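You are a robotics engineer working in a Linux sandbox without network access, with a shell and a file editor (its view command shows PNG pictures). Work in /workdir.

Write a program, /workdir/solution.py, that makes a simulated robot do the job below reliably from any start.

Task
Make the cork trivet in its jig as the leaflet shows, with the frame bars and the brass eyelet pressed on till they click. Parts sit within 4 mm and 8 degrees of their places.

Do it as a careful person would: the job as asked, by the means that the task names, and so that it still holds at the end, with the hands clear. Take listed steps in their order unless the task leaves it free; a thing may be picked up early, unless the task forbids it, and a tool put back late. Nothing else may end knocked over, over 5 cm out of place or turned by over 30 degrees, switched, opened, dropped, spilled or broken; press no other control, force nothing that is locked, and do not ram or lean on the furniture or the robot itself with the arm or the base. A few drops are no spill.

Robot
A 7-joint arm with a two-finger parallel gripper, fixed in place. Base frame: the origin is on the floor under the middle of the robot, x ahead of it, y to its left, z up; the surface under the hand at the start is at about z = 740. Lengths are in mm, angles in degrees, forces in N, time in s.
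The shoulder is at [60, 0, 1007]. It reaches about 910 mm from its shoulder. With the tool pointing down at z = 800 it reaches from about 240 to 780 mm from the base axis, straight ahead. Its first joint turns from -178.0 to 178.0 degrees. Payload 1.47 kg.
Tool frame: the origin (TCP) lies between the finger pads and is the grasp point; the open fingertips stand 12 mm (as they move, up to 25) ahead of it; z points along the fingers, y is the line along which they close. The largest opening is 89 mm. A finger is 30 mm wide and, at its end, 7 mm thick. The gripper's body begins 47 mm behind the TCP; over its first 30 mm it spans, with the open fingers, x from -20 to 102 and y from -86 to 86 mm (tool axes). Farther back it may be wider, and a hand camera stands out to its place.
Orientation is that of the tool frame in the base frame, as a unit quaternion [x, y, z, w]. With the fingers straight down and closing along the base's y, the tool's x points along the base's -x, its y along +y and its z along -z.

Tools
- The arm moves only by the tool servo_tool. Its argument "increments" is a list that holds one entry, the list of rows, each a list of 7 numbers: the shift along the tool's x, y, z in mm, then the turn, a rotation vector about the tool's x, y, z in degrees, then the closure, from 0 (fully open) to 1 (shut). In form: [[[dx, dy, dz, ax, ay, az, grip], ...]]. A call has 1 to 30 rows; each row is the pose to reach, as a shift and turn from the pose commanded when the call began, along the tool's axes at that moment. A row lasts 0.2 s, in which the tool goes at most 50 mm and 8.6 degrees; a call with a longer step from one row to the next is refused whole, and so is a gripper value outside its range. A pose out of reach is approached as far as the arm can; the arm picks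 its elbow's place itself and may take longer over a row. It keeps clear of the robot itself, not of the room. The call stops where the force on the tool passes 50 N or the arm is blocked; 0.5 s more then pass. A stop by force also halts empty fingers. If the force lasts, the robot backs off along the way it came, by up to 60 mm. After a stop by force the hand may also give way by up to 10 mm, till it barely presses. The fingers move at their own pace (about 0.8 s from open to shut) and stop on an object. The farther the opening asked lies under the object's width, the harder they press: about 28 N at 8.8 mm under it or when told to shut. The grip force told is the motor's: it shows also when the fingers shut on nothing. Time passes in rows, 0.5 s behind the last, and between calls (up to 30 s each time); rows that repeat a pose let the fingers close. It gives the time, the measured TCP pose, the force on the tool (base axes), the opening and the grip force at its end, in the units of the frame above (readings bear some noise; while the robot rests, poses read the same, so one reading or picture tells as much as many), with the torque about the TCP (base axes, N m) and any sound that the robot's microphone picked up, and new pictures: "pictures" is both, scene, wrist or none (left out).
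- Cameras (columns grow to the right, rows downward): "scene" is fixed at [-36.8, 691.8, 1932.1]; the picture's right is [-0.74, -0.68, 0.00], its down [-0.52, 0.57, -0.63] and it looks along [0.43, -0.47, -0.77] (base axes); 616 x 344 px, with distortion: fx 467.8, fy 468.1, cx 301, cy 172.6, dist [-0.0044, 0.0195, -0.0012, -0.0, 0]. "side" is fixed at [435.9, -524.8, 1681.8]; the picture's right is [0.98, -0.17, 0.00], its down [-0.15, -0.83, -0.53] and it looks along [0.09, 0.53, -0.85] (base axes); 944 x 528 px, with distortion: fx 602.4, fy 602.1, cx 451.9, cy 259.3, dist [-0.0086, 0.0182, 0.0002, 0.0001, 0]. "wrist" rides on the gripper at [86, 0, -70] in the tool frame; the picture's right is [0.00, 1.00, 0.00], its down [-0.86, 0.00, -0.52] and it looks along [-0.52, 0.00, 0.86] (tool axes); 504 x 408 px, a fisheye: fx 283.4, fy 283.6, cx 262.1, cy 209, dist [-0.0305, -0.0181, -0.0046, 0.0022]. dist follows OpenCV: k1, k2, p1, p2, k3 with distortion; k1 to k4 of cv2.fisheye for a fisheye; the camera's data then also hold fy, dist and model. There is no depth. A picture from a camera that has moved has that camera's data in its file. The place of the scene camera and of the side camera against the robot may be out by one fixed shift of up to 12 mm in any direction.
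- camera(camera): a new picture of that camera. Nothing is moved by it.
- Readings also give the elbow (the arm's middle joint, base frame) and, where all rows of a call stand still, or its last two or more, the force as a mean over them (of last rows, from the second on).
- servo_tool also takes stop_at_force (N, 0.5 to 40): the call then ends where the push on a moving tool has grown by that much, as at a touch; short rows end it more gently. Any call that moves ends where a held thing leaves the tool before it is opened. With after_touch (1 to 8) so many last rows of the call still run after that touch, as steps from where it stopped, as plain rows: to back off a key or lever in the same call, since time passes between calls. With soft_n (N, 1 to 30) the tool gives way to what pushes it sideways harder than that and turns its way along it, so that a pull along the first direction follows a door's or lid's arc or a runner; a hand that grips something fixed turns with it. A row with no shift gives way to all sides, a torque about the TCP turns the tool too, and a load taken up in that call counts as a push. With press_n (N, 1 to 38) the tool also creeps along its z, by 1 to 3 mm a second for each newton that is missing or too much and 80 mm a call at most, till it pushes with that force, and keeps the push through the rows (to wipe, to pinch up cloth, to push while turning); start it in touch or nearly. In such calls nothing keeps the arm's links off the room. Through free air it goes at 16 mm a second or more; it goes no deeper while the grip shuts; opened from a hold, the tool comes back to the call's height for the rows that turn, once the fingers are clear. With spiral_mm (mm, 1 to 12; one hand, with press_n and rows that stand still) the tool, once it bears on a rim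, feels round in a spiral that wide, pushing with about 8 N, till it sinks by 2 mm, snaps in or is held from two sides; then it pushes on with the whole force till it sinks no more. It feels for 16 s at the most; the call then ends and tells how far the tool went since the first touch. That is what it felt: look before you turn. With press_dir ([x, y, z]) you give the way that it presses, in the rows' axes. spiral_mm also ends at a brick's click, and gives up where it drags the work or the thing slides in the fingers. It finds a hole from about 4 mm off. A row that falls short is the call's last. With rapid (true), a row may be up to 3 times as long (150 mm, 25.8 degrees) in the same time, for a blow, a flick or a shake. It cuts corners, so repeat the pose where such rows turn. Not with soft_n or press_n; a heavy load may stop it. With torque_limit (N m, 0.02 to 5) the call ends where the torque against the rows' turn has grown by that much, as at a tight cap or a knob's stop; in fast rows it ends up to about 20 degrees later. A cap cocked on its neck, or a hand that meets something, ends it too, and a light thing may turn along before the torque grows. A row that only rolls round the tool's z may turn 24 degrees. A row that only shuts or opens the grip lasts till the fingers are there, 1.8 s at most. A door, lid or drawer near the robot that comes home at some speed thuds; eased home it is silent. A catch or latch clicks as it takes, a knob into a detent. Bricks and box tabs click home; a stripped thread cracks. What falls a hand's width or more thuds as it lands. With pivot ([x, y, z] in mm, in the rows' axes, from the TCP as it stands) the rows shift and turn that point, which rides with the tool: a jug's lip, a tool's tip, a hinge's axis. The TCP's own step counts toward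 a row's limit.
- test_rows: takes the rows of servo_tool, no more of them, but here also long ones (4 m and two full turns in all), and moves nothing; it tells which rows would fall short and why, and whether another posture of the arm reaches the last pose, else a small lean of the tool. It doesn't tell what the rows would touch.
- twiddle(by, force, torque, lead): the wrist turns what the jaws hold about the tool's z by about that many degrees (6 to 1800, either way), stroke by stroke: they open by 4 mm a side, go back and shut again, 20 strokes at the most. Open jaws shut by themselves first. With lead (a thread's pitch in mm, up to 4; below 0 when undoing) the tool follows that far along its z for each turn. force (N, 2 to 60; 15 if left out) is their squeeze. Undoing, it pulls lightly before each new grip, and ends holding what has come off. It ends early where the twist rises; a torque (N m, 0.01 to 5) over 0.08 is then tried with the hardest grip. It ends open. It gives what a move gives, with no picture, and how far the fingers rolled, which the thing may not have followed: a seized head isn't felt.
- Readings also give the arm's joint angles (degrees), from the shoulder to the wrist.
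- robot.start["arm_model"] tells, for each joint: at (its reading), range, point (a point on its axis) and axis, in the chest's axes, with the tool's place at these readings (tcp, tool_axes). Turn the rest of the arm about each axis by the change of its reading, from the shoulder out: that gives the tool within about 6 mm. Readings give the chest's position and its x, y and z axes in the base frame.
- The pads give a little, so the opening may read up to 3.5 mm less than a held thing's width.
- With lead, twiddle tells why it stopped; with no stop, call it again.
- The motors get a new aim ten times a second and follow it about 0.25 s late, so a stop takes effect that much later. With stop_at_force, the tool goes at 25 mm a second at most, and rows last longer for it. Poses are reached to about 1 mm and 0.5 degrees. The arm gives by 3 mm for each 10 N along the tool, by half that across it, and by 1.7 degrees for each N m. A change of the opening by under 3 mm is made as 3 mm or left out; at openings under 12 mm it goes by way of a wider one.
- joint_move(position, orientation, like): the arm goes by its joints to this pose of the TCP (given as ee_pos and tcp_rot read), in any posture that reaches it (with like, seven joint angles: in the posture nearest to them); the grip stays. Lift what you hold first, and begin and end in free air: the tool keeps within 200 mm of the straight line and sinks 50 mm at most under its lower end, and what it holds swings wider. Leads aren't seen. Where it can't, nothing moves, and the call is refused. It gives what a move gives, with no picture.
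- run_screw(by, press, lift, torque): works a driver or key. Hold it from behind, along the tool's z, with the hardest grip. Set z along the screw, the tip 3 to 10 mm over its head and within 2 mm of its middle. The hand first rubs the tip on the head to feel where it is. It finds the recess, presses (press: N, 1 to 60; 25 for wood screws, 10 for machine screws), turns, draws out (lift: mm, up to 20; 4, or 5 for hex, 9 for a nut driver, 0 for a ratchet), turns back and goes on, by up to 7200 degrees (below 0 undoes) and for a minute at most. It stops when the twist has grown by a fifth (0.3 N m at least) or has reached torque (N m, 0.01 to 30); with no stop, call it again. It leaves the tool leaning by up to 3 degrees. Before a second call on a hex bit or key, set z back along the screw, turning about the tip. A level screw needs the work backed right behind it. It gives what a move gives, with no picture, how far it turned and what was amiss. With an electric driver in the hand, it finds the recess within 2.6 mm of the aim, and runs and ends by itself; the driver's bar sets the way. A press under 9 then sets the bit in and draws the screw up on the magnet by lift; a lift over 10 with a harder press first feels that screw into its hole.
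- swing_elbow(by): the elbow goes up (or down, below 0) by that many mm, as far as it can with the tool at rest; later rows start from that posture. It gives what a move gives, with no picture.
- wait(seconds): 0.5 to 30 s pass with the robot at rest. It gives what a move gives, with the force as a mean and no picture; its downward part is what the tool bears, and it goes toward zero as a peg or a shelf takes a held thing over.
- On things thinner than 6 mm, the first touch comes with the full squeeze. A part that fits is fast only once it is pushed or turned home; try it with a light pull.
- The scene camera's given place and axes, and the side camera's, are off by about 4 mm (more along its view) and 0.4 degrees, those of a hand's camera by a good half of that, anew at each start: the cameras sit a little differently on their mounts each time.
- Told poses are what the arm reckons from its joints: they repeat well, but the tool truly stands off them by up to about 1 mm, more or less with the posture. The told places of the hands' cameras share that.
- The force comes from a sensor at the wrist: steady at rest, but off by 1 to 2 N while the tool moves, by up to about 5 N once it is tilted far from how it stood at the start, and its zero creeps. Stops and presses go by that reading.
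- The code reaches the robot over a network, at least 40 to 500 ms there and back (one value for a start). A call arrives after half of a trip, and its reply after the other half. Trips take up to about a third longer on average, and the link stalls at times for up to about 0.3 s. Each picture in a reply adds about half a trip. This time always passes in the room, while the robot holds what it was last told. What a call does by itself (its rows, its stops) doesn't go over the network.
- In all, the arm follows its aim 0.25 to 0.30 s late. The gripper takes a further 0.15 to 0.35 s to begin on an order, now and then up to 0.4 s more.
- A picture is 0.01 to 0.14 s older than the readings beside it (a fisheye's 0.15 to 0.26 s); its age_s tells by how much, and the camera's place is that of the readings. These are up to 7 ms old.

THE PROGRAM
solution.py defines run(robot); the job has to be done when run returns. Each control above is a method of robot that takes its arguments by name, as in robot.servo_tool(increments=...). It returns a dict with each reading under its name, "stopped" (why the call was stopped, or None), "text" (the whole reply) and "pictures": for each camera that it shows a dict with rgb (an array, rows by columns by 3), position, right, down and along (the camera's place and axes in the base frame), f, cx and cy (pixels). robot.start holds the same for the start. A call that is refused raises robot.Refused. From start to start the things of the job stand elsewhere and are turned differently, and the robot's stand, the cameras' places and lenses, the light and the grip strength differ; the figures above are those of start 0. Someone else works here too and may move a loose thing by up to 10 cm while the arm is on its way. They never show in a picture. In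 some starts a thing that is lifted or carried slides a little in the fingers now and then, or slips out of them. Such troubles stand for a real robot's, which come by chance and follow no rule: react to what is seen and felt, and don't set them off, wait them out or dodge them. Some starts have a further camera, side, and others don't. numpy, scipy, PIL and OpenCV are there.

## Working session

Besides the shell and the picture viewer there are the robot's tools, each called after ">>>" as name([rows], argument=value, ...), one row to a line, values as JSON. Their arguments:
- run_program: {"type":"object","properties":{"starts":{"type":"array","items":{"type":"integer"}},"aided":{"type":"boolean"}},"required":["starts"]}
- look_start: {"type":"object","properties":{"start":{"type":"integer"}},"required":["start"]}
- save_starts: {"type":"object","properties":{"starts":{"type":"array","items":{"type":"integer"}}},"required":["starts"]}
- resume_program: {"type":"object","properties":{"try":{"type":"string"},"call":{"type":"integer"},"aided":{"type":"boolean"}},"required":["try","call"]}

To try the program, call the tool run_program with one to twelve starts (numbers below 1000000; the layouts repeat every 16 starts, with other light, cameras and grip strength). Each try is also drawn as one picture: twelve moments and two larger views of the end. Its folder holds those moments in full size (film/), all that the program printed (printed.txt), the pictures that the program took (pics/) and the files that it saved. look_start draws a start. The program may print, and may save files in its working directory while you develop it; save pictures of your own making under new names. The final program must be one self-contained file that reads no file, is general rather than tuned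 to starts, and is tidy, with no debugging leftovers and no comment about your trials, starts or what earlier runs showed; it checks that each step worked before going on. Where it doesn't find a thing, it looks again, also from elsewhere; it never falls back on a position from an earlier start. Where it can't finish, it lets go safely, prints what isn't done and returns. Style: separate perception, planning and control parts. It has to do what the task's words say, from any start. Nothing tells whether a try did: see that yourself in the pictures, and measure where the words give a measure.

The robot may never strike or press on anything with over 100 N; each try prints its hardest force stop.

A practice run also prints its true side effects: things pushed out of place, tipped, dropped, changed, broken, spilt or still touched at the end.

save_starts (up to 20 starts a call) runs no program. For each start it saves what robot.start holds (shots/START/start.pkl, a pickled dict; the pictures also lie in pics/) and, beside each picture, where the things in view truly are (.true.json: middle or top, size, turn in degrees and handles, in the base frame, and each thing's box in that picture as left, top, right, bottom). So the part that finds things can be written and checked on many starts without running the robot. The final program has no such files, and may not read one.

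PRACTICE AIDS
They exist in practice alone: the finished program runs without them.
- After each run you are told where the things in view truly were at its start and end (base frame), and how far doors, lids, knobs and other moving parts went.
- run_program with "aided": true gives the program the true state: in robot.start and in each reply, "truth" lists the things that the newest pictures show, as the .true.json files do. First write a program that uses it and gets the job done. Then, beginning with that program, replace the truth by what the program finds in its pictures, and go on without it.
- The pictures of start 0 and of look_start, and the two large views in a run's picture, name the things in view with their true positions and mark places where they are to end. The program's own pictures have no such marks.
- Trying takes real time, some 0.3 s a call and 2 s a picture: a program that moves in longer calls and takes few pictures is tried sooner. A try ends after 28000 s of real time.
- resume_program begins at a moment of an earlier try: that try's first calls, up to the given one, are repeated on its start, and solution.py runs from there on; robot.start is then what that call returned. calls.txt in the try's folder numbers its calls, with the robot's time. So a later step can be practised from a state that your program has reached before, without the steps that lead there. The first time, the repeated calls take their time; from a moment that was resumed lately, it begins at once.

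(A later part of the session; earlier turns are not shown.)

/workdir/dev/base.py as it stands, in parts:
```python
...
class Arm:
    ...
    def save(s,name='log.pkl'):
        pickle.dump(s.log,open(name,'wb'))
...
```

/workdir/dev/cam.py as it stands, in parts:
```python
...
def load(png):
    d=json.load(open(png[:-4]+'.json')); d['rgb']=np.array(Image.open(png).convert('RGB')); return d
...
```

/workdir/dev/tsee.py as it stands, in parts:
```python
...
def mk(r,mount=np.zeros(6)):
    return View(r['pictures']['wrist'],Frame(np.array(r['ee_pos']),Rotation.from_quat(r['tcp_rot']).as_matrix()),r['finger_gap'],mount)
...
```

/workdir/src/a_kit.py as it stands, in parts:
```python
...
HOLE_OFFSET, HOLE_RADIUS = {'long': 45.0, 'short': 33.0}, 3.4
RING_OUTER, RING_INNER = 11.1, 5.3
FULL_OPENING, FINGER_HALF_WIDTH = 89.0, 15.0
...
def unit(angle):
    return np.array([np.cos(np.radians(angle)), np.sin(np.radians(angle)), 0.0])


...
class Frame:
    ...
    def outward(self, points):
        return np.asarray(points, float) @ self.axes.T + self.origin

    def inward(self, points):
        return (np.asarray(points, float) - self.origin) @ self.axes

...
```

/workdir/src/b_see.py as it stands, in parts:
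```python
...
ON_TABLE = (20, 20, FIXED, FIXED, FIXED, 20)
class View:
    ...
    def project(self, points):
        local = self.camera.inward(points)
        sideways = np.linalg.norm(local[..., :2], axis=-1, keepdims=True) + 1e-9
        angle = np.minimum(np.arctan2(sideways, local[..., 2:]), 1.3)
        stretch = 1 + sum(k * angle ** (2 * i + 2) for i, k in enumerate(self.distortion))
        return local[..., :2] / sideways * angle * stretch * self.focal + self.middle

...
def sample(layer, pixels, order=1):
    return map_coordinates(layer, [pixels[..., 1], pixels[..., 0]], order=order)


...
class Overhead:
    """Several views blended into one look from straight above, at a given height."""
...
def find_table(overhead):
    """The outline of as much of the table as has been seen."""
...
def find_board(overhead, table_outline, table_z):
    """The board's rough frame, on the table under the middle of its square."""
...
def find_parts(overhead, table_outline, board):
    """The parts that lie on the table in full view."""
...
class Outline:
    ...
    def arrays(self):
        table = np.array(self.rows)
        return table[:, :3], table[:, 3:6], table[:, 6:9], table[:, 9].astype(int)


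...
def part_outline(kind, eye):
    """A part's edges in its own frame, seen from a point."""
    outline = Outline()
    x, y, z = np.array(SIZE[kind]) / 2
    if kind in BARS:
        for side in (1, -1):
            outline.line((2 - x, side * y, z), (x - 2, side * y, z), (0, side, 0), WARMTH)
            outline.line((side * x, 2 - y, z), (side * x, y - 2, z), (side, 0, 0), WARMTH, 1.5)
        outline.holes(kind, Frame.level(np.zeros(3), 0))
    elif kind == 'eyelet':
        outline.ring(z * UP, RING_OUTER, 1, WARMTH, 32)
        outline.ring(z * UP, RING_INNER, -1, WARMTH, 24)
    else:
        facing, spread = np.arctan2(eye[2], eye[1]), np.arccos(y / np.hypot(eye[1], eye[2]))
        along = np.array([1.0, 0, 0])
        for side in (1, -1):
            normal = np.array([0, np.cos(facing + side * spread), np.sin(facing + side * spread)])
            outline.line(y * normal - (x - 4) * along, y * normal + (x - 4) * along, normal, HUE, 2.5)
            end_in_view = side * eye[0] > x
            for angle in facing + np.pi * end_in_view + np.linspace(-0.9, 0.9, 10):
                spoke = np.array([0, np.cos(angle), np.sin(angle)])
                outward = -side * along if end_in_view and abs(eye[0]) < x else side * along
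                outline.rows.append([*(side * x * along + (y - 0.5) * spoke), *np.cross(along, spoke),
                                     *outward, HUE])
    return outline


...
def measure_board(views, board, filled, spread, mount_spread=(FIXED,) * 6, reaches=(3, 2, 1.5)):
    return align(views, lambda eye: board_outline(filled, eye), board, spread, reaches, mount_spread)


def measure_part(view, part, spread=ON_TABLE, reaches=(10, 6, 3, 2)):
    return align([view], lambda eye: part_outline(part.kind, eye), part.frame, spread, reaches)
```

View /workdir/v.png

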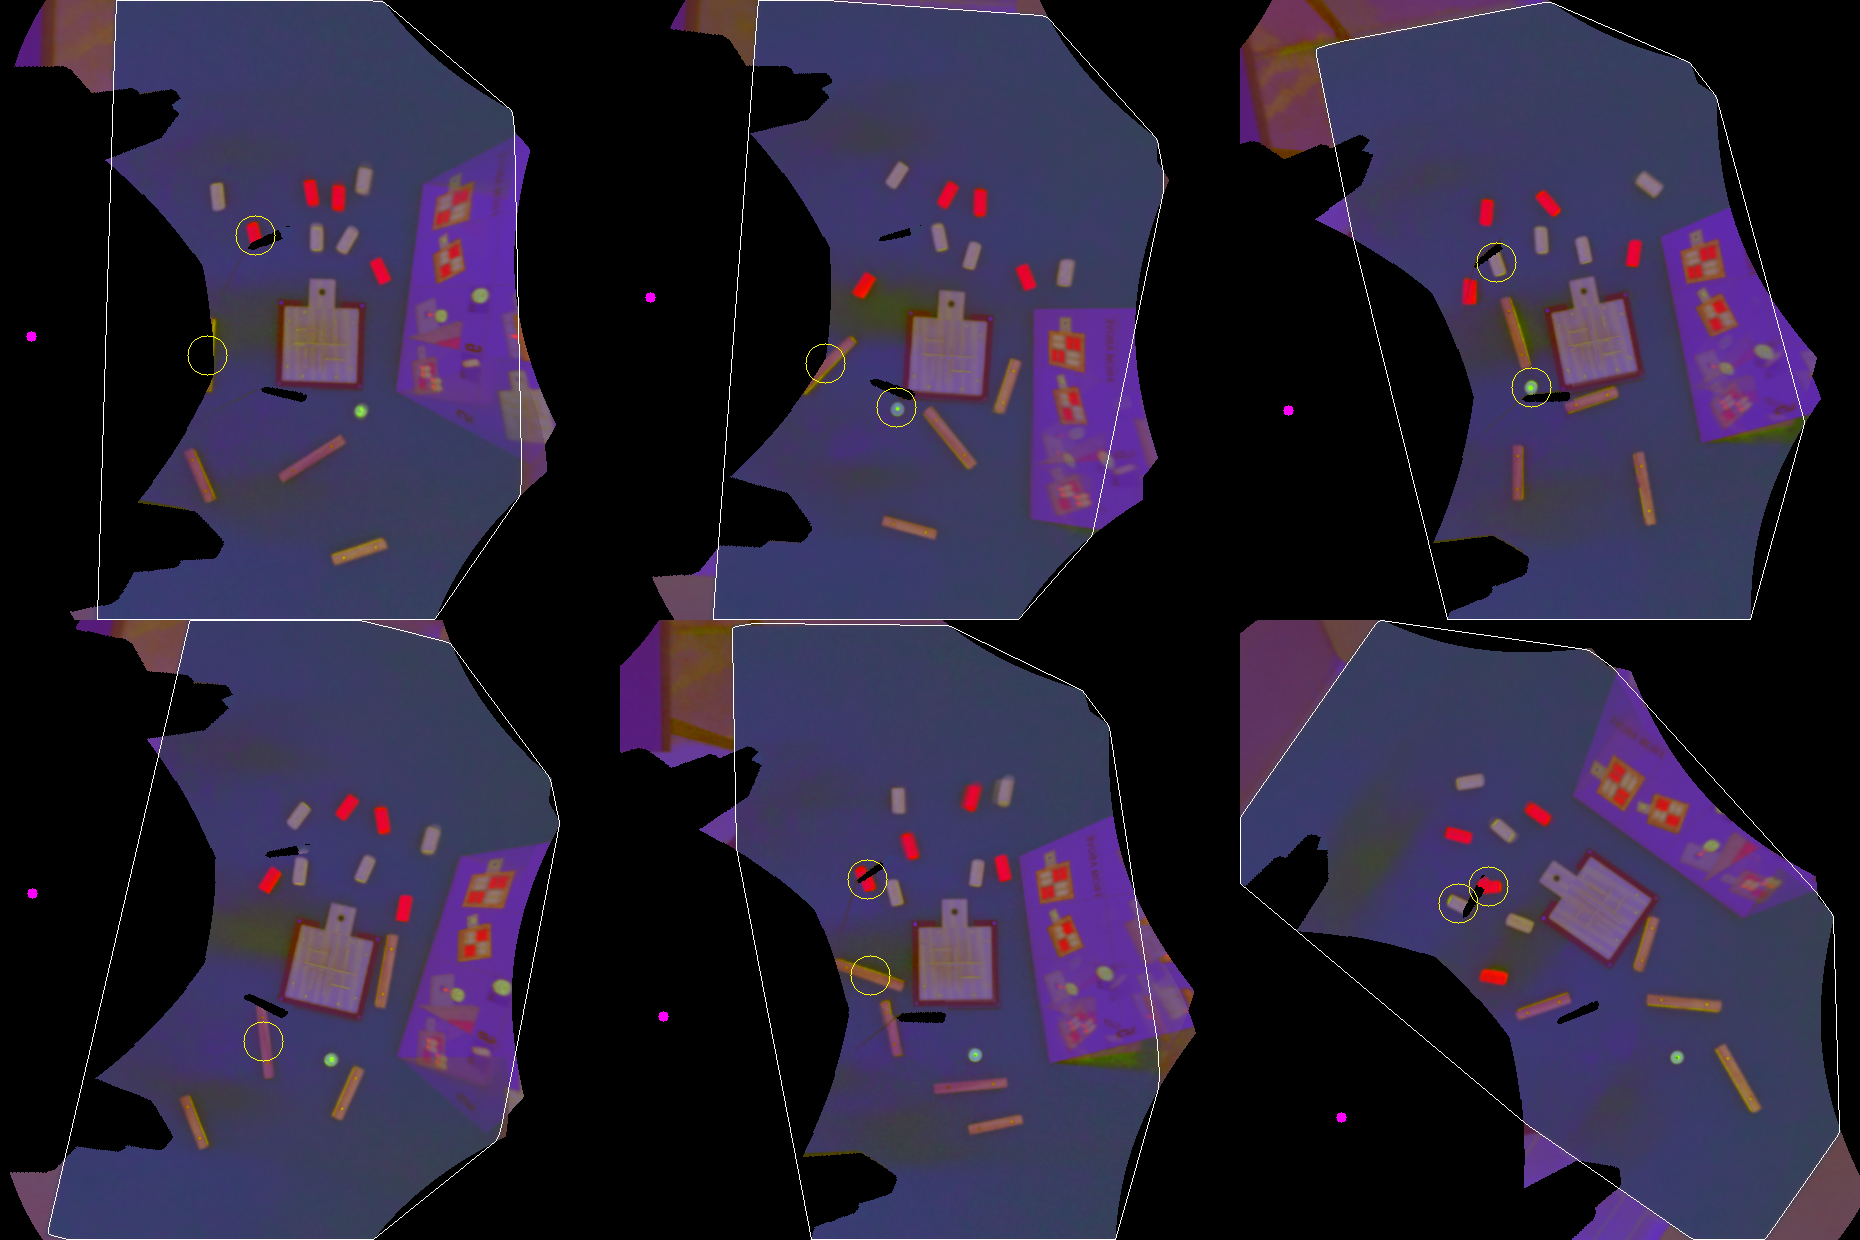

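```bash
cd /workdir; cat > dev/vey.py <<'E'
import sys
exec(open('dev/tsee.py').read().split("if __name__")[0])
ims=[]
for f in sorted(glob.glob('runs/006_*/log.pkl')):
    log,T,st=pickle.load(open(f,'rb'))
    V=[mk(r) for t,r in log if t=='survey']
    mid=V[0].tool.origin
    O=Overhead(V,mid,620,749); tab=find_table(O); B=find_board(O,tab,740)
    VB=[mk(r) for t,r in log if t=='board']
    F=measure_board(VB,B,[],ON_TABLE,(3,3,3,.4,.4,.4),(12,8,4,2,1.5))
    for t,r in log:
        if t==sys.argv[1]:
            v=mk(r,F.mount)
            tt=min([x for x in T if x['name'].startswith(t)],key=lambda x:np.linalg.norm(np.array(x['centre'][:2])-v.tool.origin[:2]))
            px=v.project(np.array(tt['centre'],float)).round().astype(int)
            h=int(sys.argv[2]); s=int(sys.argv[3])
            sl=np.s_[px[1]-h:px[1]+h,px[0]-h:px[0]+h]
            rgb=r['pictures']['wrist']['rgb'][sl]
            row=[rgb]+[np.dstack([np.clip(l[sl]*k+o,0,255).astype(np.uint8)]*3) for l,k,o in zip(v.layers,(80,120,150),(0,40,40))]
            ims.append(cv2.resize(np.vstack(row),None,fx=s,fy=s,interpolation=cv2.INTER_CUBIC))
Image.fromarray(np.hstack(ims)).save('v.png')
E
python3 dev/vey.py brass 34 4
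```

```text
(no output)
```

View /workdir/v.png

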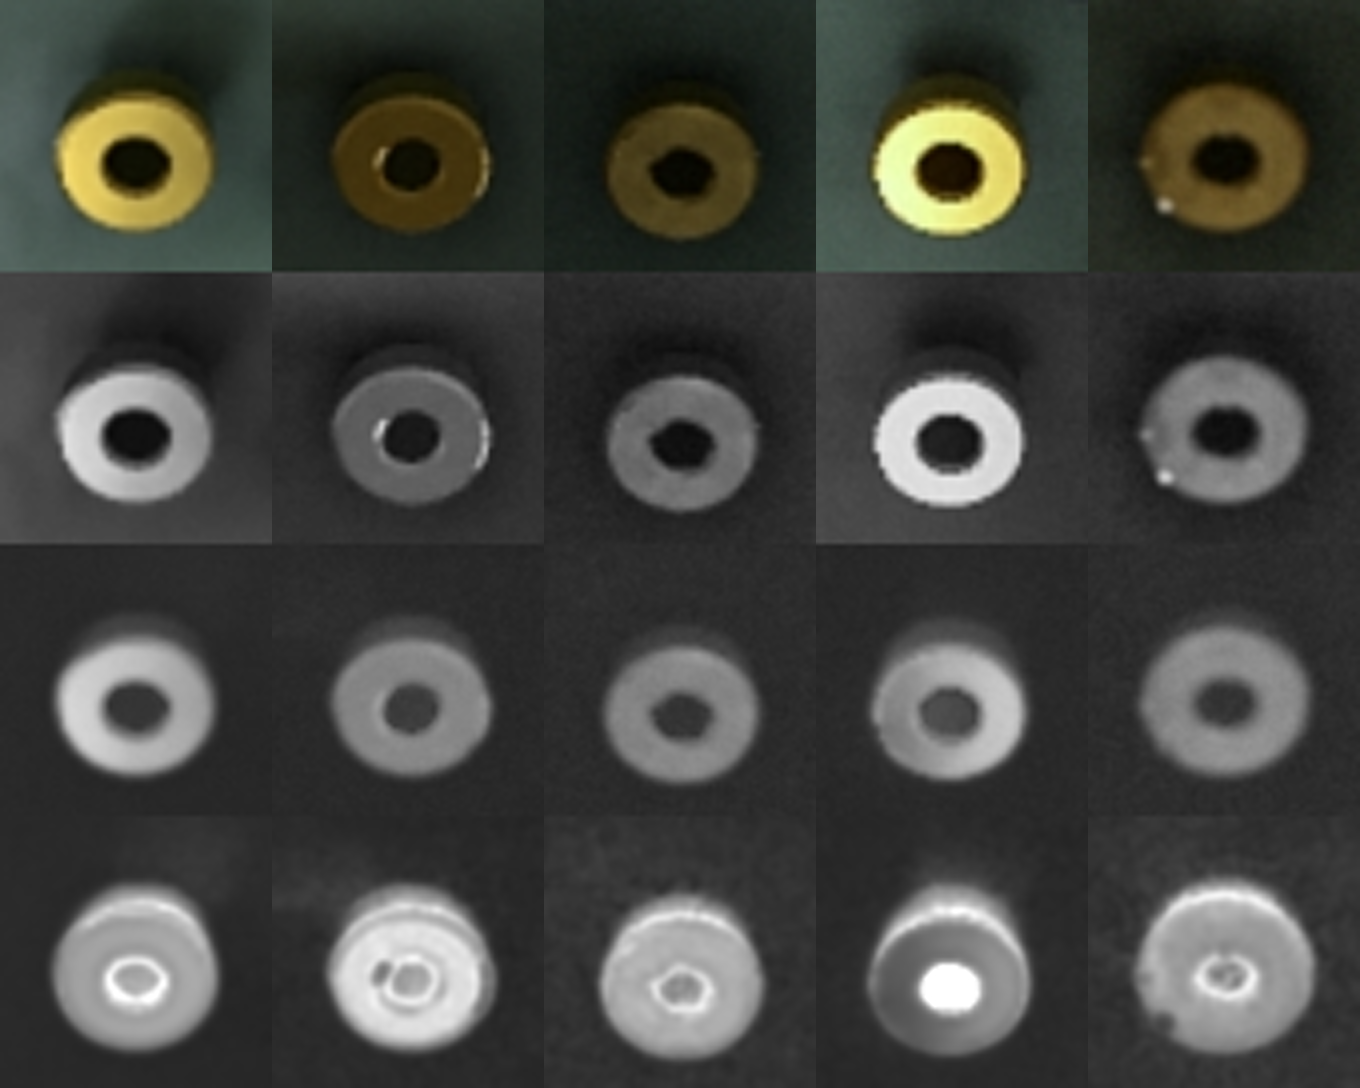

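```bash
cd /workdir; cat > dev/vey2.py <<'E'
import sys
exec(open('dev/tsee.py').read().split("if __name__")[0])
ims=[]
for f in sorted(glob.glob('runs/006_*/log.pkl')):
    log,T,st=pickle.load(open(f,'rb'))
    V=[mk(r) for t,r in log if t=='survey']
    mid=V[0].tool.origin
    O=Overhead(V,mid,620,749); tab=find_table(O); B=find_board(O,tab,740)
    VB=[mk(r) for t,r in log if t=='board']
    F=measure_board(VB,B,[],ON_TABLE,(3,3,3,.4,.4,.4),(12,8,4,2,1.5))
    for t,r in log:
        if t=='brass':
            v=mk(r,F.mount)
            tt=[x for x in T if x['name'].startswith(t)][0]
            c=np.array(tt['centre'],float); c[2]=757.3
            res=[]
            for rad,sg in ((11.4,1),(5.3,-1)):
                P=[]
                for a in range(0,360,10):
                    rs=np.arange(rad-3,rad+3,0.05); pts=c+rs[:,None]*unit(a)
                    pr=gaussian_filter1d(sample(v.layers[1],v.project(pts)),6,order=1,mode='nearest')*-sg
                    P.append(pts[pr.argmax()][:2])
                P=np.array(P)
                s=least_squares(lambda x:np.linalg.norm(P-x[:2],axis=1)-x[2],[*c[:2],rad],loss='cauchy',f_scale=.3)
                res.append(((s.x-[*c[:2],0]).round(2),np.std(s.fun).round(2)))
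            P=find_parts(Overhead([v],v.tool.origin,160,751),tab,F.frame)
            p=min(P,key=lambda p:np.linalg.norm(p.frame.origin[:2]-v.tool.origin[:2]))
            print(f,res,p.kind,p.frame.origin-c)
E
python3 dev/vey2.py
```

```text
runs/006_start19/log.pkl [(array([ 0.74,  0.83, 11.61]), np.float64(0.33)), (array([0.34, 0.51, 4.92]), np.float64(0.37))] eyelet [-1.9  -0.1  -8.65]
runs/006_start20/log.pkl [(array([-0.45, -0.53, 11.84]), np.float64(0.16)), (array([-0.4 , -0.51,  4.25]), np.float64(0.2))] eyelet [-0.4   2.4  -8.65]
runs/006_start24/log.pkl [(array([-1.07,  0.36, 11.8 ]), np.float64(0.17)), (array([-1.23,  0.33,  4.3 ]), np.float64(0.24))] eyelet [-2.4   0.2  -8.65]
runs/006_start28/log.pkl [(array([-0.43,  0.58, 11.47]), np.float64(0.26)), (array([-0.09,  0.25,  4.64]), np.float64(0.33))] eyelet [-2.1   0.1  -8.65]
runs/006_start29/log.pkl [(array([ 1.37, -0.65, 11.99]), np.float64(0.18)), (array([ 1.19, -0.6 ,  4.17]), np.float64(0.21))] eyelet [-2.1   0.4  -8.65]
```

```bash
cd /workdir; sed -i 's/RING_OUTER, RING_INNER = 11.1, 5.3/RING_OUTER, RING_INNER = 11.75, 4.45/' src/a_kit.py; python3 dev/tsee.py 2>&1 | cut -c1-170; python3 - <<'E'
import pickle,numpy as np
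from PIL import Image
log=pickle.load(open('runs/005_start2/log.pkl','rb'))
ims=[(t,r) for t,r in log if r.get('pictures')]
print([(t,np.round(r['ee_pos']).tolist()) for t,r in ims])
sel=[r['pictures']['wrist']['rgb'] for t,r in ims if t=='near'][:8]
while len(sel)<8: sel.append(sel[0]*0)
Image.fromarray(np.vstack([np.hstack(sel[:4]),np.hstack(sel[4:8])])).save('v.png')
st=pickle.load(open('shots/0/start.pkl','rb')); print(st['arm_model']['range'], st.keys())
E
```

```text
start16 board [-2.1  2.7] 0.0 leaf (array([916., -87.]), 8) [([914.0, -83.0, 873.0], 8.0)]
   cal [-0.3 -0.4] -0.1 [-3.48 -2.84  2.73 -0.06  0.06  0.06] 0.99
   parts [1, 2, 3, 4, 1] [2.3 2.3 7. ] 2.6 s
       long long [-0.2 -4.3 -1. ] [ 0.5 -0.5 -0.1] 0.98 1
       short short [ 0.  -1.9 -3. ] [-0.1 -0.2 -0.3] 1.0 1
       red red [ 0.   0.2 -4. ] [ 0.6 -0.5 -0.5] 0.84 1
       plain plain [0.1 0.3 4. ] [-0.5  0.3 -0.5] 0.7 2
start19 board [2.4 7.3] 0.0 leaf (array([925., 235.]), 1) [([922.0, 231.0, 873.0], 0.0)]
   cal [0.3 0.1] -0.1 [ 1.48  1.27 -0.77 -0.08 -0.08 -0.06] 0.98
   parts [1, 2, 4, 5, 0] [146.6 306.3  62. ] 2.4 s
       long long [-1.3  1.8  1. ] [ 0.  -0.1 -0.5] 1.0 1
       brass eyelet [-1.9 -0.1  0. ] [0.7 0.8 0. ] 0.88 1
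       red red [ 0.2 -0.3  1. ] [ 0.4  0.6 -1.5] 1.0 1
       plain plain [-2.  -0.2  0. ] [0.  0.5 0.8] 0.88 1
start20 board [-0.   5.5] -0.0 leaf (array([ 944., -164.]), -11) [([944.0, -164.0, 873.0], -11.0)]
   cal [-0.1  0.8] 0.5 [-2.31 -0.69 -3.68 -0.04  0.2   0.08] 0.99
   parts [2, 2, 4, 3, 0] [1.9 2.5 6. ] 2.8 s
       long long [ 1.6  2.2 -1. ] [ 0.1  0.5 -0.4] 1.0 1
       short short [-0.4 -1.9 -2. ] [-0.3  0.1 -0.1] 1.0 1
       brass eyelet [-0.4  2.4  0. ] [-0.5 -0.5  0. ] 1.0 1
       red red [-0.2  0.2  0. ] [0.  0.4 0.4] 0.95 2
       plain plain [-0.3  2.1  1. ] [0.3 0.7 0.4] 0.66 3
start22 board [-1.1  3.2] 1.0 leaf (array([950., 153.]), 18) [([946.0, 157.0, 873.0], 18.0)]
   cal [-0.7 -0.3] 0.3 [-0.87  0.53  1.82 -0.   -0.23 -0.05] 0.98
   parts [1, 2, 4, 4, 1] [ 1.2  2.5 14. ] 2.9 s
       long long [ 0.  -2.2  1. ] [-0.8  0.3  0.1] 0.99 2
       short short [-0.2 -2.2 -1. ] [-0.7 -0.5 -0.2] 1.0 1
       red red [-0.1  0.   2. ] [0.2 0.8 0.2] 1.0 2
       plain plain [-2.4 -0.3 -5. ] [0.2 0.8 0.2] 0.68 3
start24 board [-5.3  4.4] 2.0 leaf (array([ 898., -131.]), -8) [([904.0, -133.0, 873.0], -9.0)]
   cal [-1.   0.7] 1.2 [-2.59 -0.37 -4.82  0.21  0.21  0.11] 0.99
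   parts [1, 2, 3, 4, 1] [3.1 3.6 9. ] 2.9 s
       long long [-2.2  0.3  2. ] [-1.2  0.3  1.4] 1.0 1
       short short [-1.2 -0.1  2. ] [-0.7  0.7  1.1] 0.99 1
       brass eyelet [-2.4  0.2  0. ] [-1.1  0.4  0. ] 1.0 1
       red red [-1.8  2.2  2. ] [-0.8  0.9  1.2] 1.0 3
       plain plain [-1.7  0.5 -3. ] [-0.7  0.6  1.2] 0.68 2
start25 board [5.8 4.3] -1.0 leaf (array([ 753., -604.]), -55) [([748.0, -602.0, 873.0], -54.0)]
   cal [0.  0.4] -0.1 [ 0.23  0.23  3.82  0.07  0.   -0.01] 0.99
   parts [2, 2, 3, 3, 1] [ 2.6  1.5 10. ] 2.6 s
       short short [-2.1  0.2 -1. ] [ 0.1 -0.2 -0.2] 1.0 1
       red red [-0.3  1.6 -2. ] [-0.1  0.3  0.4] 0.98 1
       plain plain [-0.4  0.2  2. ] [-0.4 -1.3  0.8] 0.68 2
start28 board [-0.   7.1] 0.0 leaf (array([912., 222.]), 4) [([911.0, 218.0, 873.0], 4.0)]
   cal [0.5 0.3] 0.6 [ 1.15 -0.26 -3.4  -0.07  0.01 -0.02] 0.99
   parts [2, 2, 3, 4, 0] [ 2.1 61.2 47. ] 2.6 s
       short plain [-83.4 447.4  88. ] [-83.4 447.9  71.3] 0.11 1
       brass eyelet [-2.1  0.1  0. ] [-0.3  0.5  0. ] 0.93 1
       red red [ 0.  0. -1.] [0.6 0.1 0.6] 0.98 1
       plain plain [-2.2 -0.3 -2. ] [ 0.6 -0.7  1.3] 0.7 1
start29 board [-1.3  3. ] -0.0 leaf (array([864., -54.]), -3) [([863.0, -46.0, 873.0], -2.0)]
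   cal [-0.4 -0.1] -0.5 [-3.87 -0.11  4.5   0.17 -0.05  0.01] 0.99
   parts [2, 1, 3, 4, 1] [ 2.4  3.2 13. ] 2.3 s
       long long [-0.2  2.3  0. ] [ 0.2 -0.6 -0.1] 1.0 1
       short short [-0.1  1.9  1. ] [-0.   0.3 -0.5] 0.95 2
       brass eyelet [-2.1  0.4  0. ] [ 1.3 -0.6  0. ] 1.0 1
       red red [-0.2  0.2  0. ] [-0.2 -0.2  0.6] 0.62 1
       plain plain [-1.9  0.3 -4. ] [-0.4  0.4 -2.4] 0.7 2
[('lift', [595.0, 108.0, 830.0]), ('near', [572.0, -20.0, 800.0]), ('up', [571.0, -19.0, 815.0]), ('up', [572.0, -19.0, 821.0]), ('lift', [463.0, 377.0, 830.0]), ('near', [699.0, -16.0, 800.0]), ('up', [698.0, -16.0, 815.0]), ('up', [698.0, -16.0, 807.0]), ('lift', [470.0, -0.0, 831.0]), ('near', [634.0, 47.0, 800.0]), ('up', [633.0, 46.0, 815.0]), ('up', [632.0, 46.0, 812.0]), ('lift', [517.0, -214.0, 831.0]), ('near', [651.0, -46.0, 805.0]), ('up', [652.0, -46.0, 815.0]), ('lift', [486.0, -142.0, 831.0]), ('near', [608.0, -33.0, 805.0]), ('up', [608.0, -33.0, 815.0]), ('lift', [453.0, 226.0, 830.0]), ('near', [638.0, -122.0, 790.0]), ('up', [638.0, -123.0, 814.0]), ('up', [637.0, -122.0, 821.0]), ('', [636.0, -18.0, 850.0])]
[[-175.0, 175.0], [-116.0, 118.0], [-175.0, 175.0], [-3.0, 181.0], [-175.0, 175.0], [-95.0, 178.0], [-175.0, 175.0]] dict_keys(['stopped', 'text', 'time_s', 'ee_pos', 'tcp_rot', 'force', 'torque', 'finger_gap', 'grip_force', 'joint angles', 'elbow', 'chest position', 'chest axes', 'pictures', 'arm_model'])
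```

View /workdir/v.png

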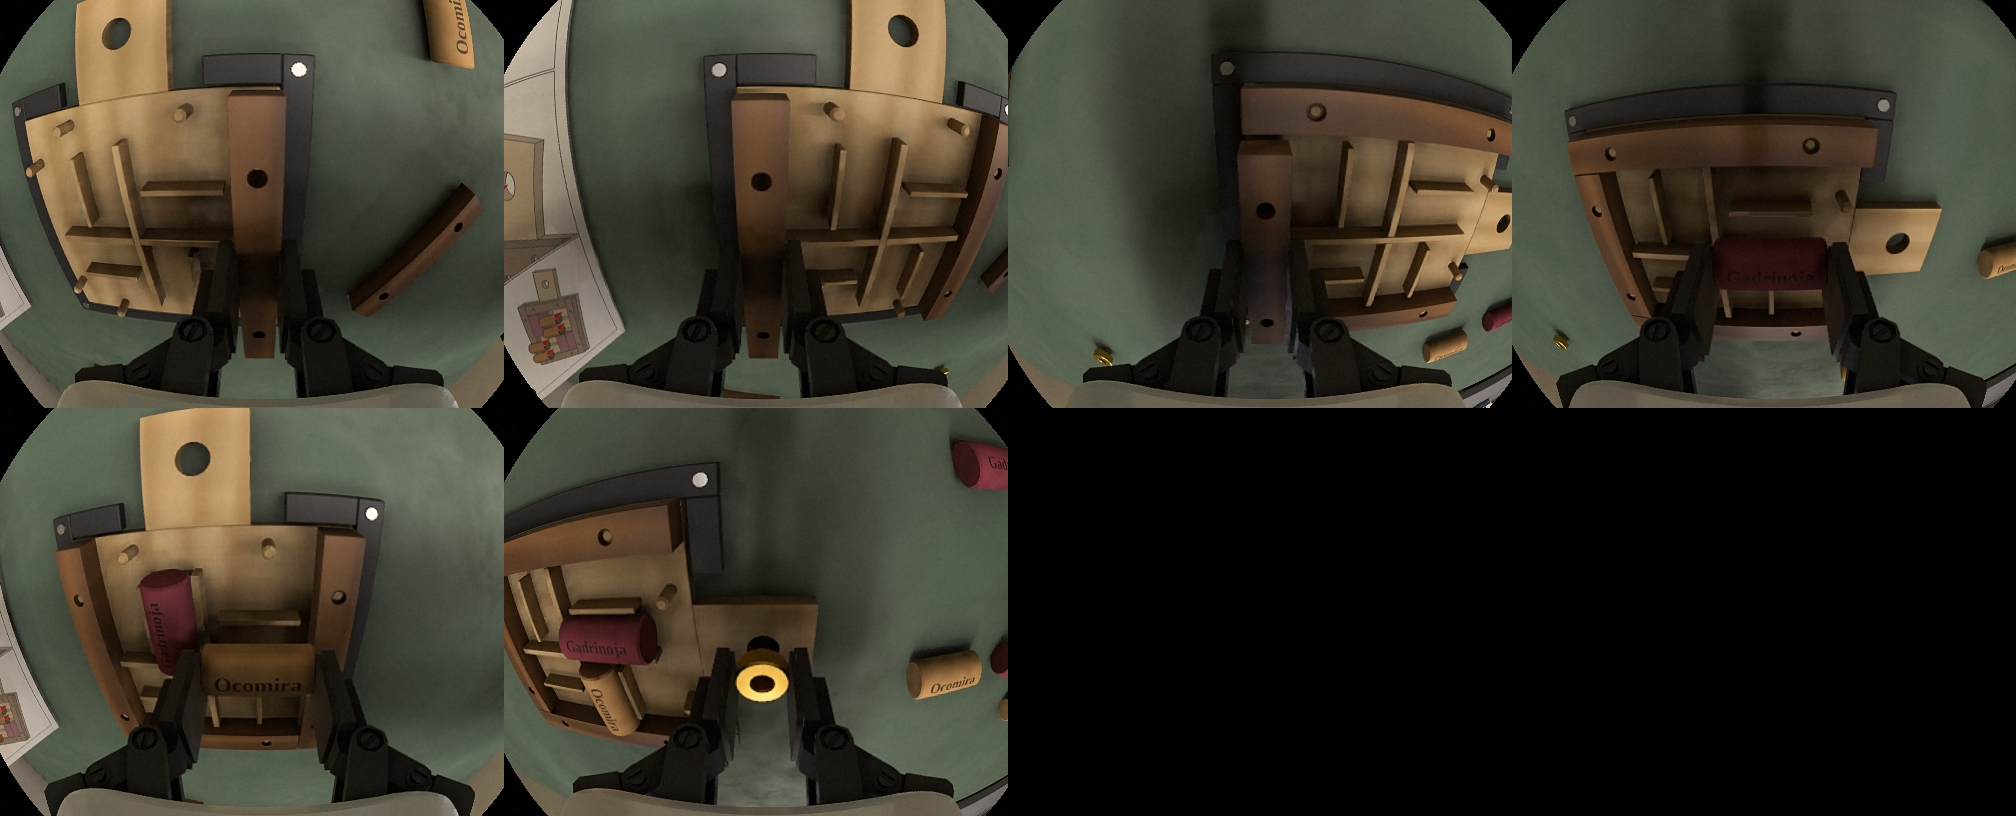

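```bash
cd /workdir; cat > dev/vfit.py <<'E'
import sys
exec(open('dev/tsee.py').read().split("if __name__")[0])
def overlay(v,rgb,frame,outline,agree=None,h=50,s=4,centre=None):
    px=v.project(frame.origin if centre is None else centre).round().astype(int)
    P=v.project(frame.outward(outline.arrays()[0]))
    rgb=np.pad(rgb,((200,200),(200,200),(0,0)))
    im=cv2.resize(np.ascontiguousarray(rgb[200+px[1]-h:200+px[1]+h,200+px[0]-h:200+px[0]+h]),None,fx=s,fy=s,interpolation=cv2.INTER_CUBIC)
    im=(255*(im/255)**.6).astype(np.uint8)
    for i,p in enumerate(P):
        q=(p-px+h+.5)*s-.5
        cv2.circle(im,(int(round(q[0])),int(round(q[1]))),1,(0,255,255) if agree is None or agree[i] else (255,0,255),-1)
    return im
if __name__=='__main__':
  ims=[]
  for f in sorted(glob.glob('runs/006_*/log.pkl')):
    log,T,st=pickle.load(open(f,'rb'))
    V=[mk(r) for t,r in log if t=='survey']
    mid=V[0].tool.origin
    O=Overhead(V,mid,620,749); tab=find_table(O); B=find_board(O,tab,740)
    VB=[mk(r) for t,r in log if t=='board']
    F=measure_board(VB,B,[],ON_TABLE,(3,3,3,.4,.4,.4),(12,8,4,2,1.5))
    for t,r in log:
        if t in sys.argv[1:]:
            v=mk(r,F.mount)
            P=find_parts(Overhead([v],v.tool.origin,160,751),tab,F.frame)
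            p=min(P,key=lambda p:np.linalg.norm(p.frame.origin[:2]-v.tool.origin[:2])); f_=measure_part(v,p)
            ims.append(overlay(v,r['pictures']['wrist']['rgb'],f_.frame,part_outline(p.kind,p.frame.inward(v.camera.origin)),f_.agreeing,55,4))
  while len(ims)%4: ims.append(ims[0]*0)
  Image.fromarray(np.vstack([np.hstack(ims[i:i+4]) for i in range(0,len(ims),4)])).save('v.png')
E
python3 dev/vfit.py plain red; cat shots/0/*wrist.true.json 2>/dev/null | head -c 900; ls shots/0 shots/0/*
```

```text
shots/0/start.pkl

shots/0:
pics
start.pkl

shots/0/pics:
000_scene.json
000_scene.png
000_scene.true.json
000_side.json
000_side.png
000_side.true.json
000_wrist.json
000_wrist.png
000_wrist.true.json
```

View /workdir/v.png

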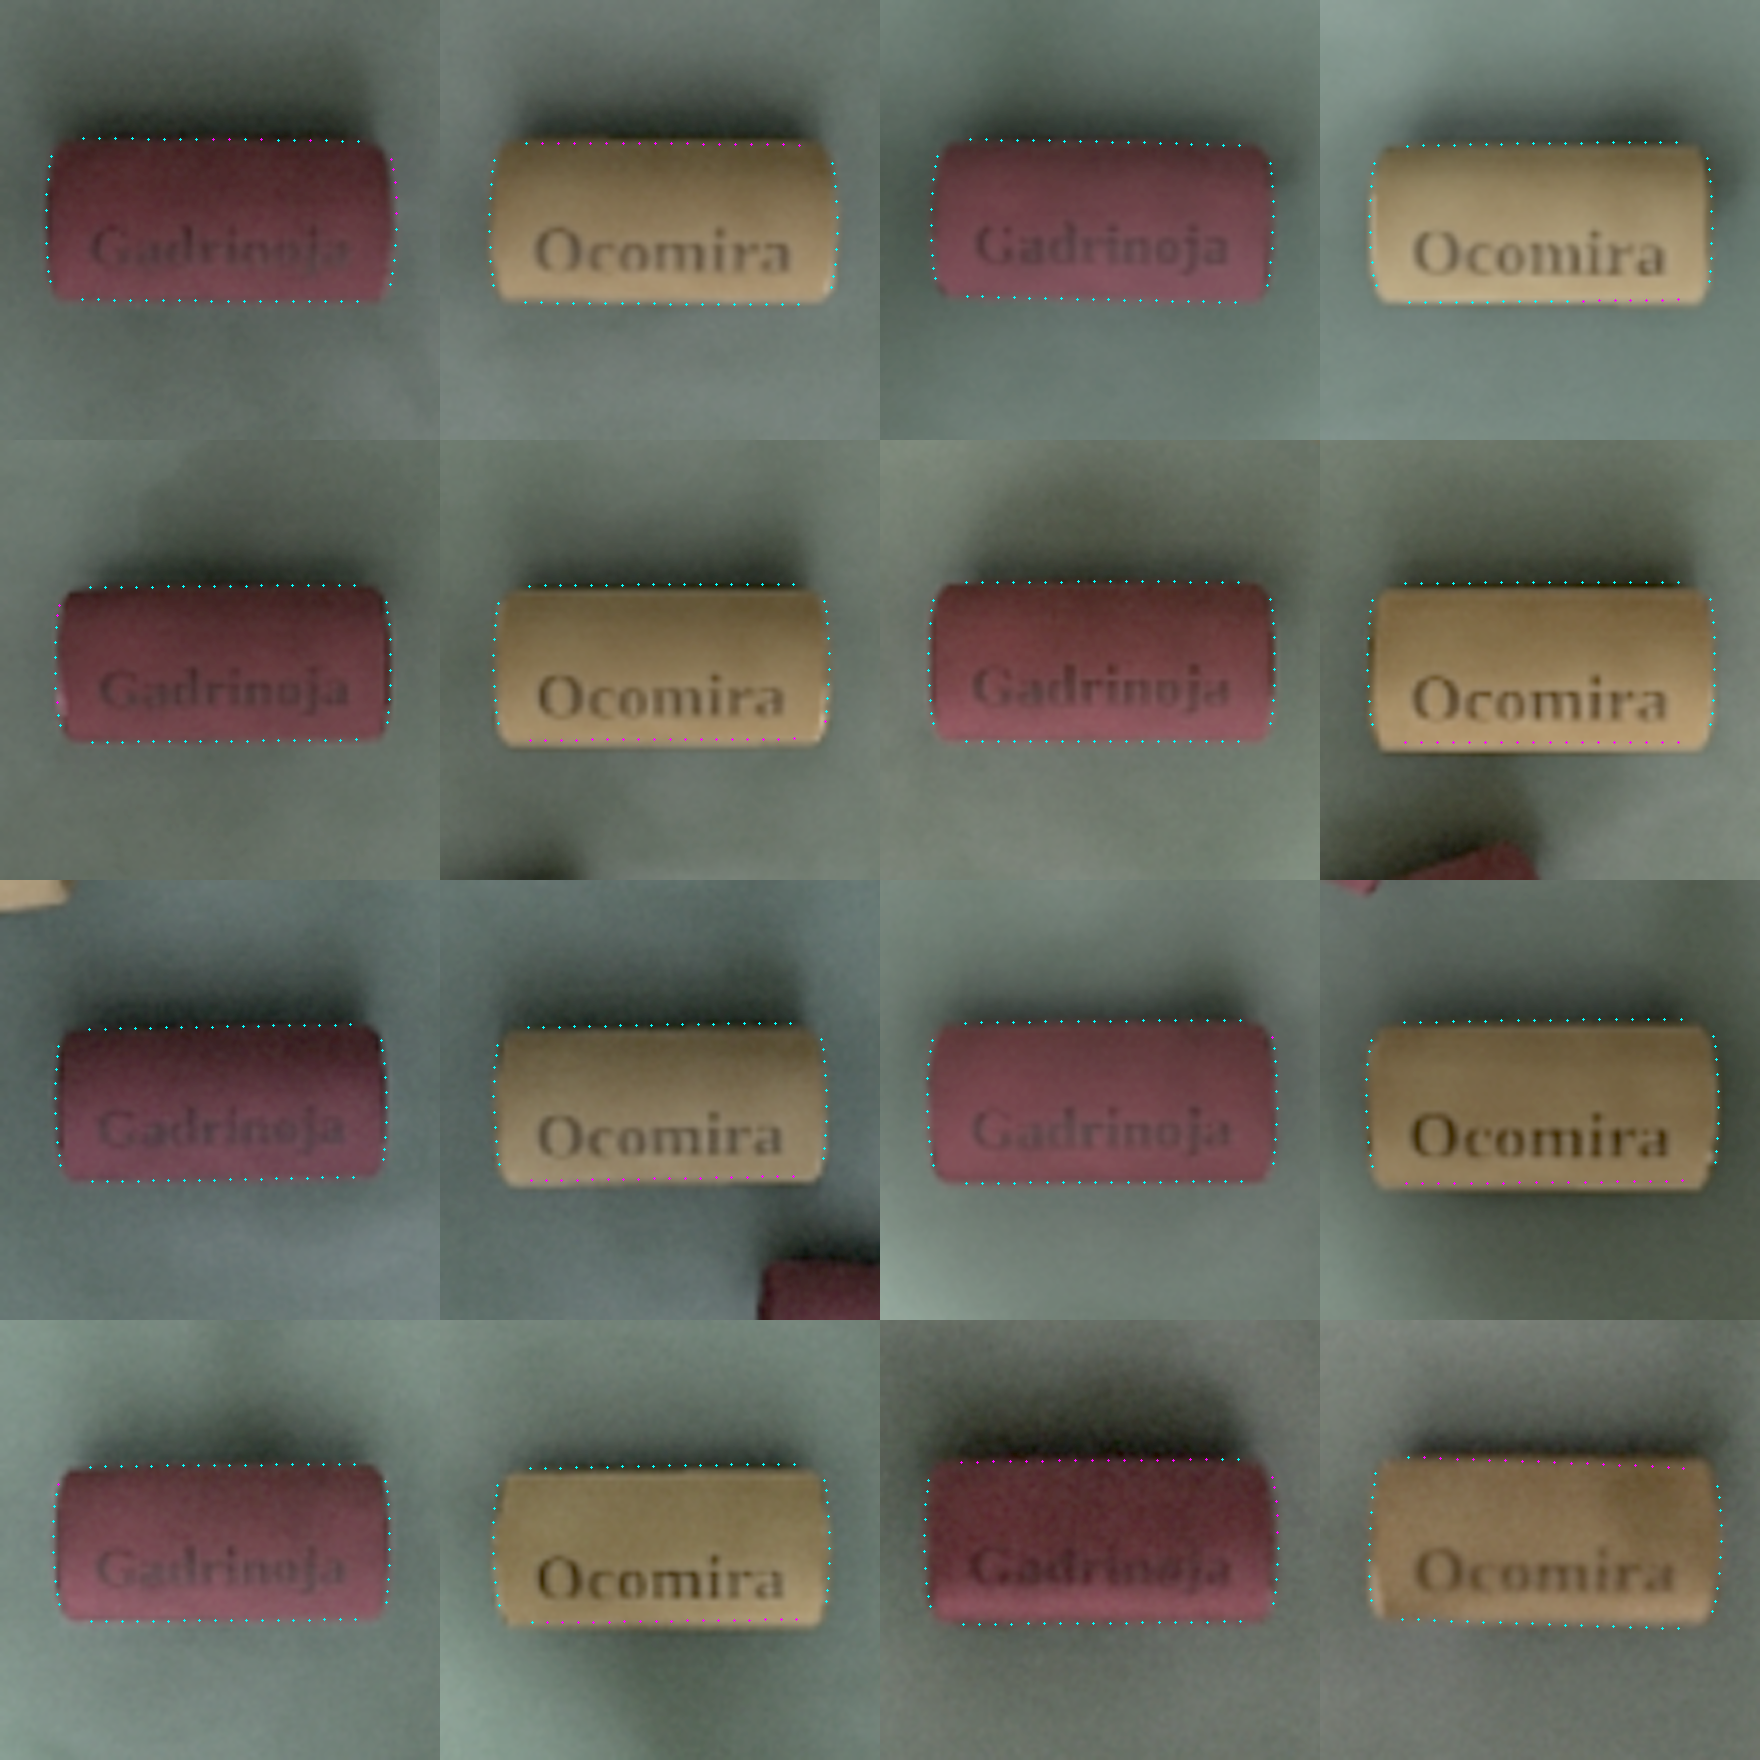

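```bash
cd /workdir; sed -i 's/normal, HUE, 2.5)/normal, WARMTH, 2.5)/; s/\*outward, HUE\])/*outward, WARMTH])/' src/b_see.py; python3 dev/tsee.py 2>&1 | grep -E "red|plain"| cut -c1-170; python3 - <<'E'
import json,glob,numpy as np
print(open('/workdir/shots/0/pics/000_side.true.json').read()[:1200])
for s in range(16):
    T={}
    for f in glob.glob(f'/workdir/shots/{s}/pics/*.true.json'):
        d=json.load(open(f)); d=d['things'] if isinstance(d,dict) else d
        for t in d: T[(t['name'],tuple(t['centre']))]=t
    print(s,len(T),end='; ')
E
```

```text
       red red [ 0.   0.2 -4. ] [ 0.5 -0.3 -0.3] 0.98 1
       plain plain [0.1 0.3 4. ] [ 0.   0.1 -0.5] 1.0 2
       red red [ 0.2 -0.3  1. ] [ 0.4  0.6 -1.2] 1.0 1
       plain plain [-2.  -0.2  0. ] [-0.4  0.6 -0.1] 1.0 1
       red red [-0.2  0.2  0. ] [-0.1  0.4  0.2] 1.0 2
       plain plain [-0.3  2.1  1. ] [-0.6  0.9  0.3] 1.0 3
       red red [-0.1  0.   2. ] [0.1 0.7 0.2] 1.0 2
       plain plain [-2.4 -0.3 -5. ] [-1.   0.6  0.1] 1.0 3
       red red [-1.8  2.2  2. ] [-1.   0.9  1.3] 0.98 3
       plain plain [-1.7  0.5 -3. ] [-1.5  0.8  0.9] 1.0 2
       red red [-0.3  1.6 -2. ] [-0.   0.6  0.3] 1.0 1
       plain plain [-0.4  0.2  2. ] [-0.6 -0.3  0. ] 1.0 2
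       short plain [-83.4 447.4  88. ] [-81.5 444.3 -57. ] 0.27 1
       red red [ 0.  0. -1.] [0.6 0.1 0.5] 1.0 1
       plain plain [-2.2 -0.3 -2. ] [-0.3 -0.4  0.6] 1.0 1
       red red [-0.2  0.2  0. ] [ 0.  -0.   0.1] 0.98 1
       plain plain [-1.9  0.3 -4. ] [ 0.1  0.5 -0.7] 1.0 2
{"time_s": 0.0, "things": [{"name": "red stained cork", "centre": [508.0, -202.0, 752.0], "size": [49.0, 24.0, 24.0], "yaw": -104.0, "tilt": 10, "foot_top_z": [738.0, 766.0], "box": [449, 376, 465, 411]}, {"name": "red stained cork", "centre": [621.0, -287.0, 752.0], "size": [49.0, 24.0, 24.0], "yaw": -99.0, "tilt": 10, "foot_top_z": [738.0, 766.0], "box": [530, 416, 548, 453]}, {"name": "red stained cork", "centre": [674.0, -276.0, 752.0], "size": [49.0, 24.0, 24.0], "yaw": -89.0, "tilt": 10, "foot_top_z": [738.0, 766.0], "box": [559, 404, 582, 439]}, {"name": "red stained cork", "centre": [758.0, -127.0, 752.0], "size": [49.0, 24.0, 24.0], "yaw": -115.0, "tilt": 10, "foot_top_z": [738.0, 766.0], "box": [585, 312, 602, 343]}, {"name": "plain cork", "centre": [435.0, -281.0, 752.0], "size": [49.0, 24.0, 24.0], "yaw": -96.0, "tilt": 10, "foot_top_z": [738.0, 766.0], "box": [410, 433, 428, 469]}, {"name": "plain cork", "centre": [632.0, -193.0, 752.0], "size": [49.0, 24.0, 24.0], "yaw": -89.0, "tilt": 10, "foot_top_z": [738.0, 766.0], "box": [520, 359, 542, 393]}, {"name": "plain cork", "centre": [692.0, -188.0, 752.0], "size": [49.0, 24.0, 24.0], "yaw": -60.0, "tilt": 10, "foot_top_
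0 13; 1 14; 2 14; 3 14; 4 13; 5 15; 6 13; 7 14; 8 13; 9 14; 10 14; 11 14; 12 14; 13 14; 14 14; 15 14; 
```

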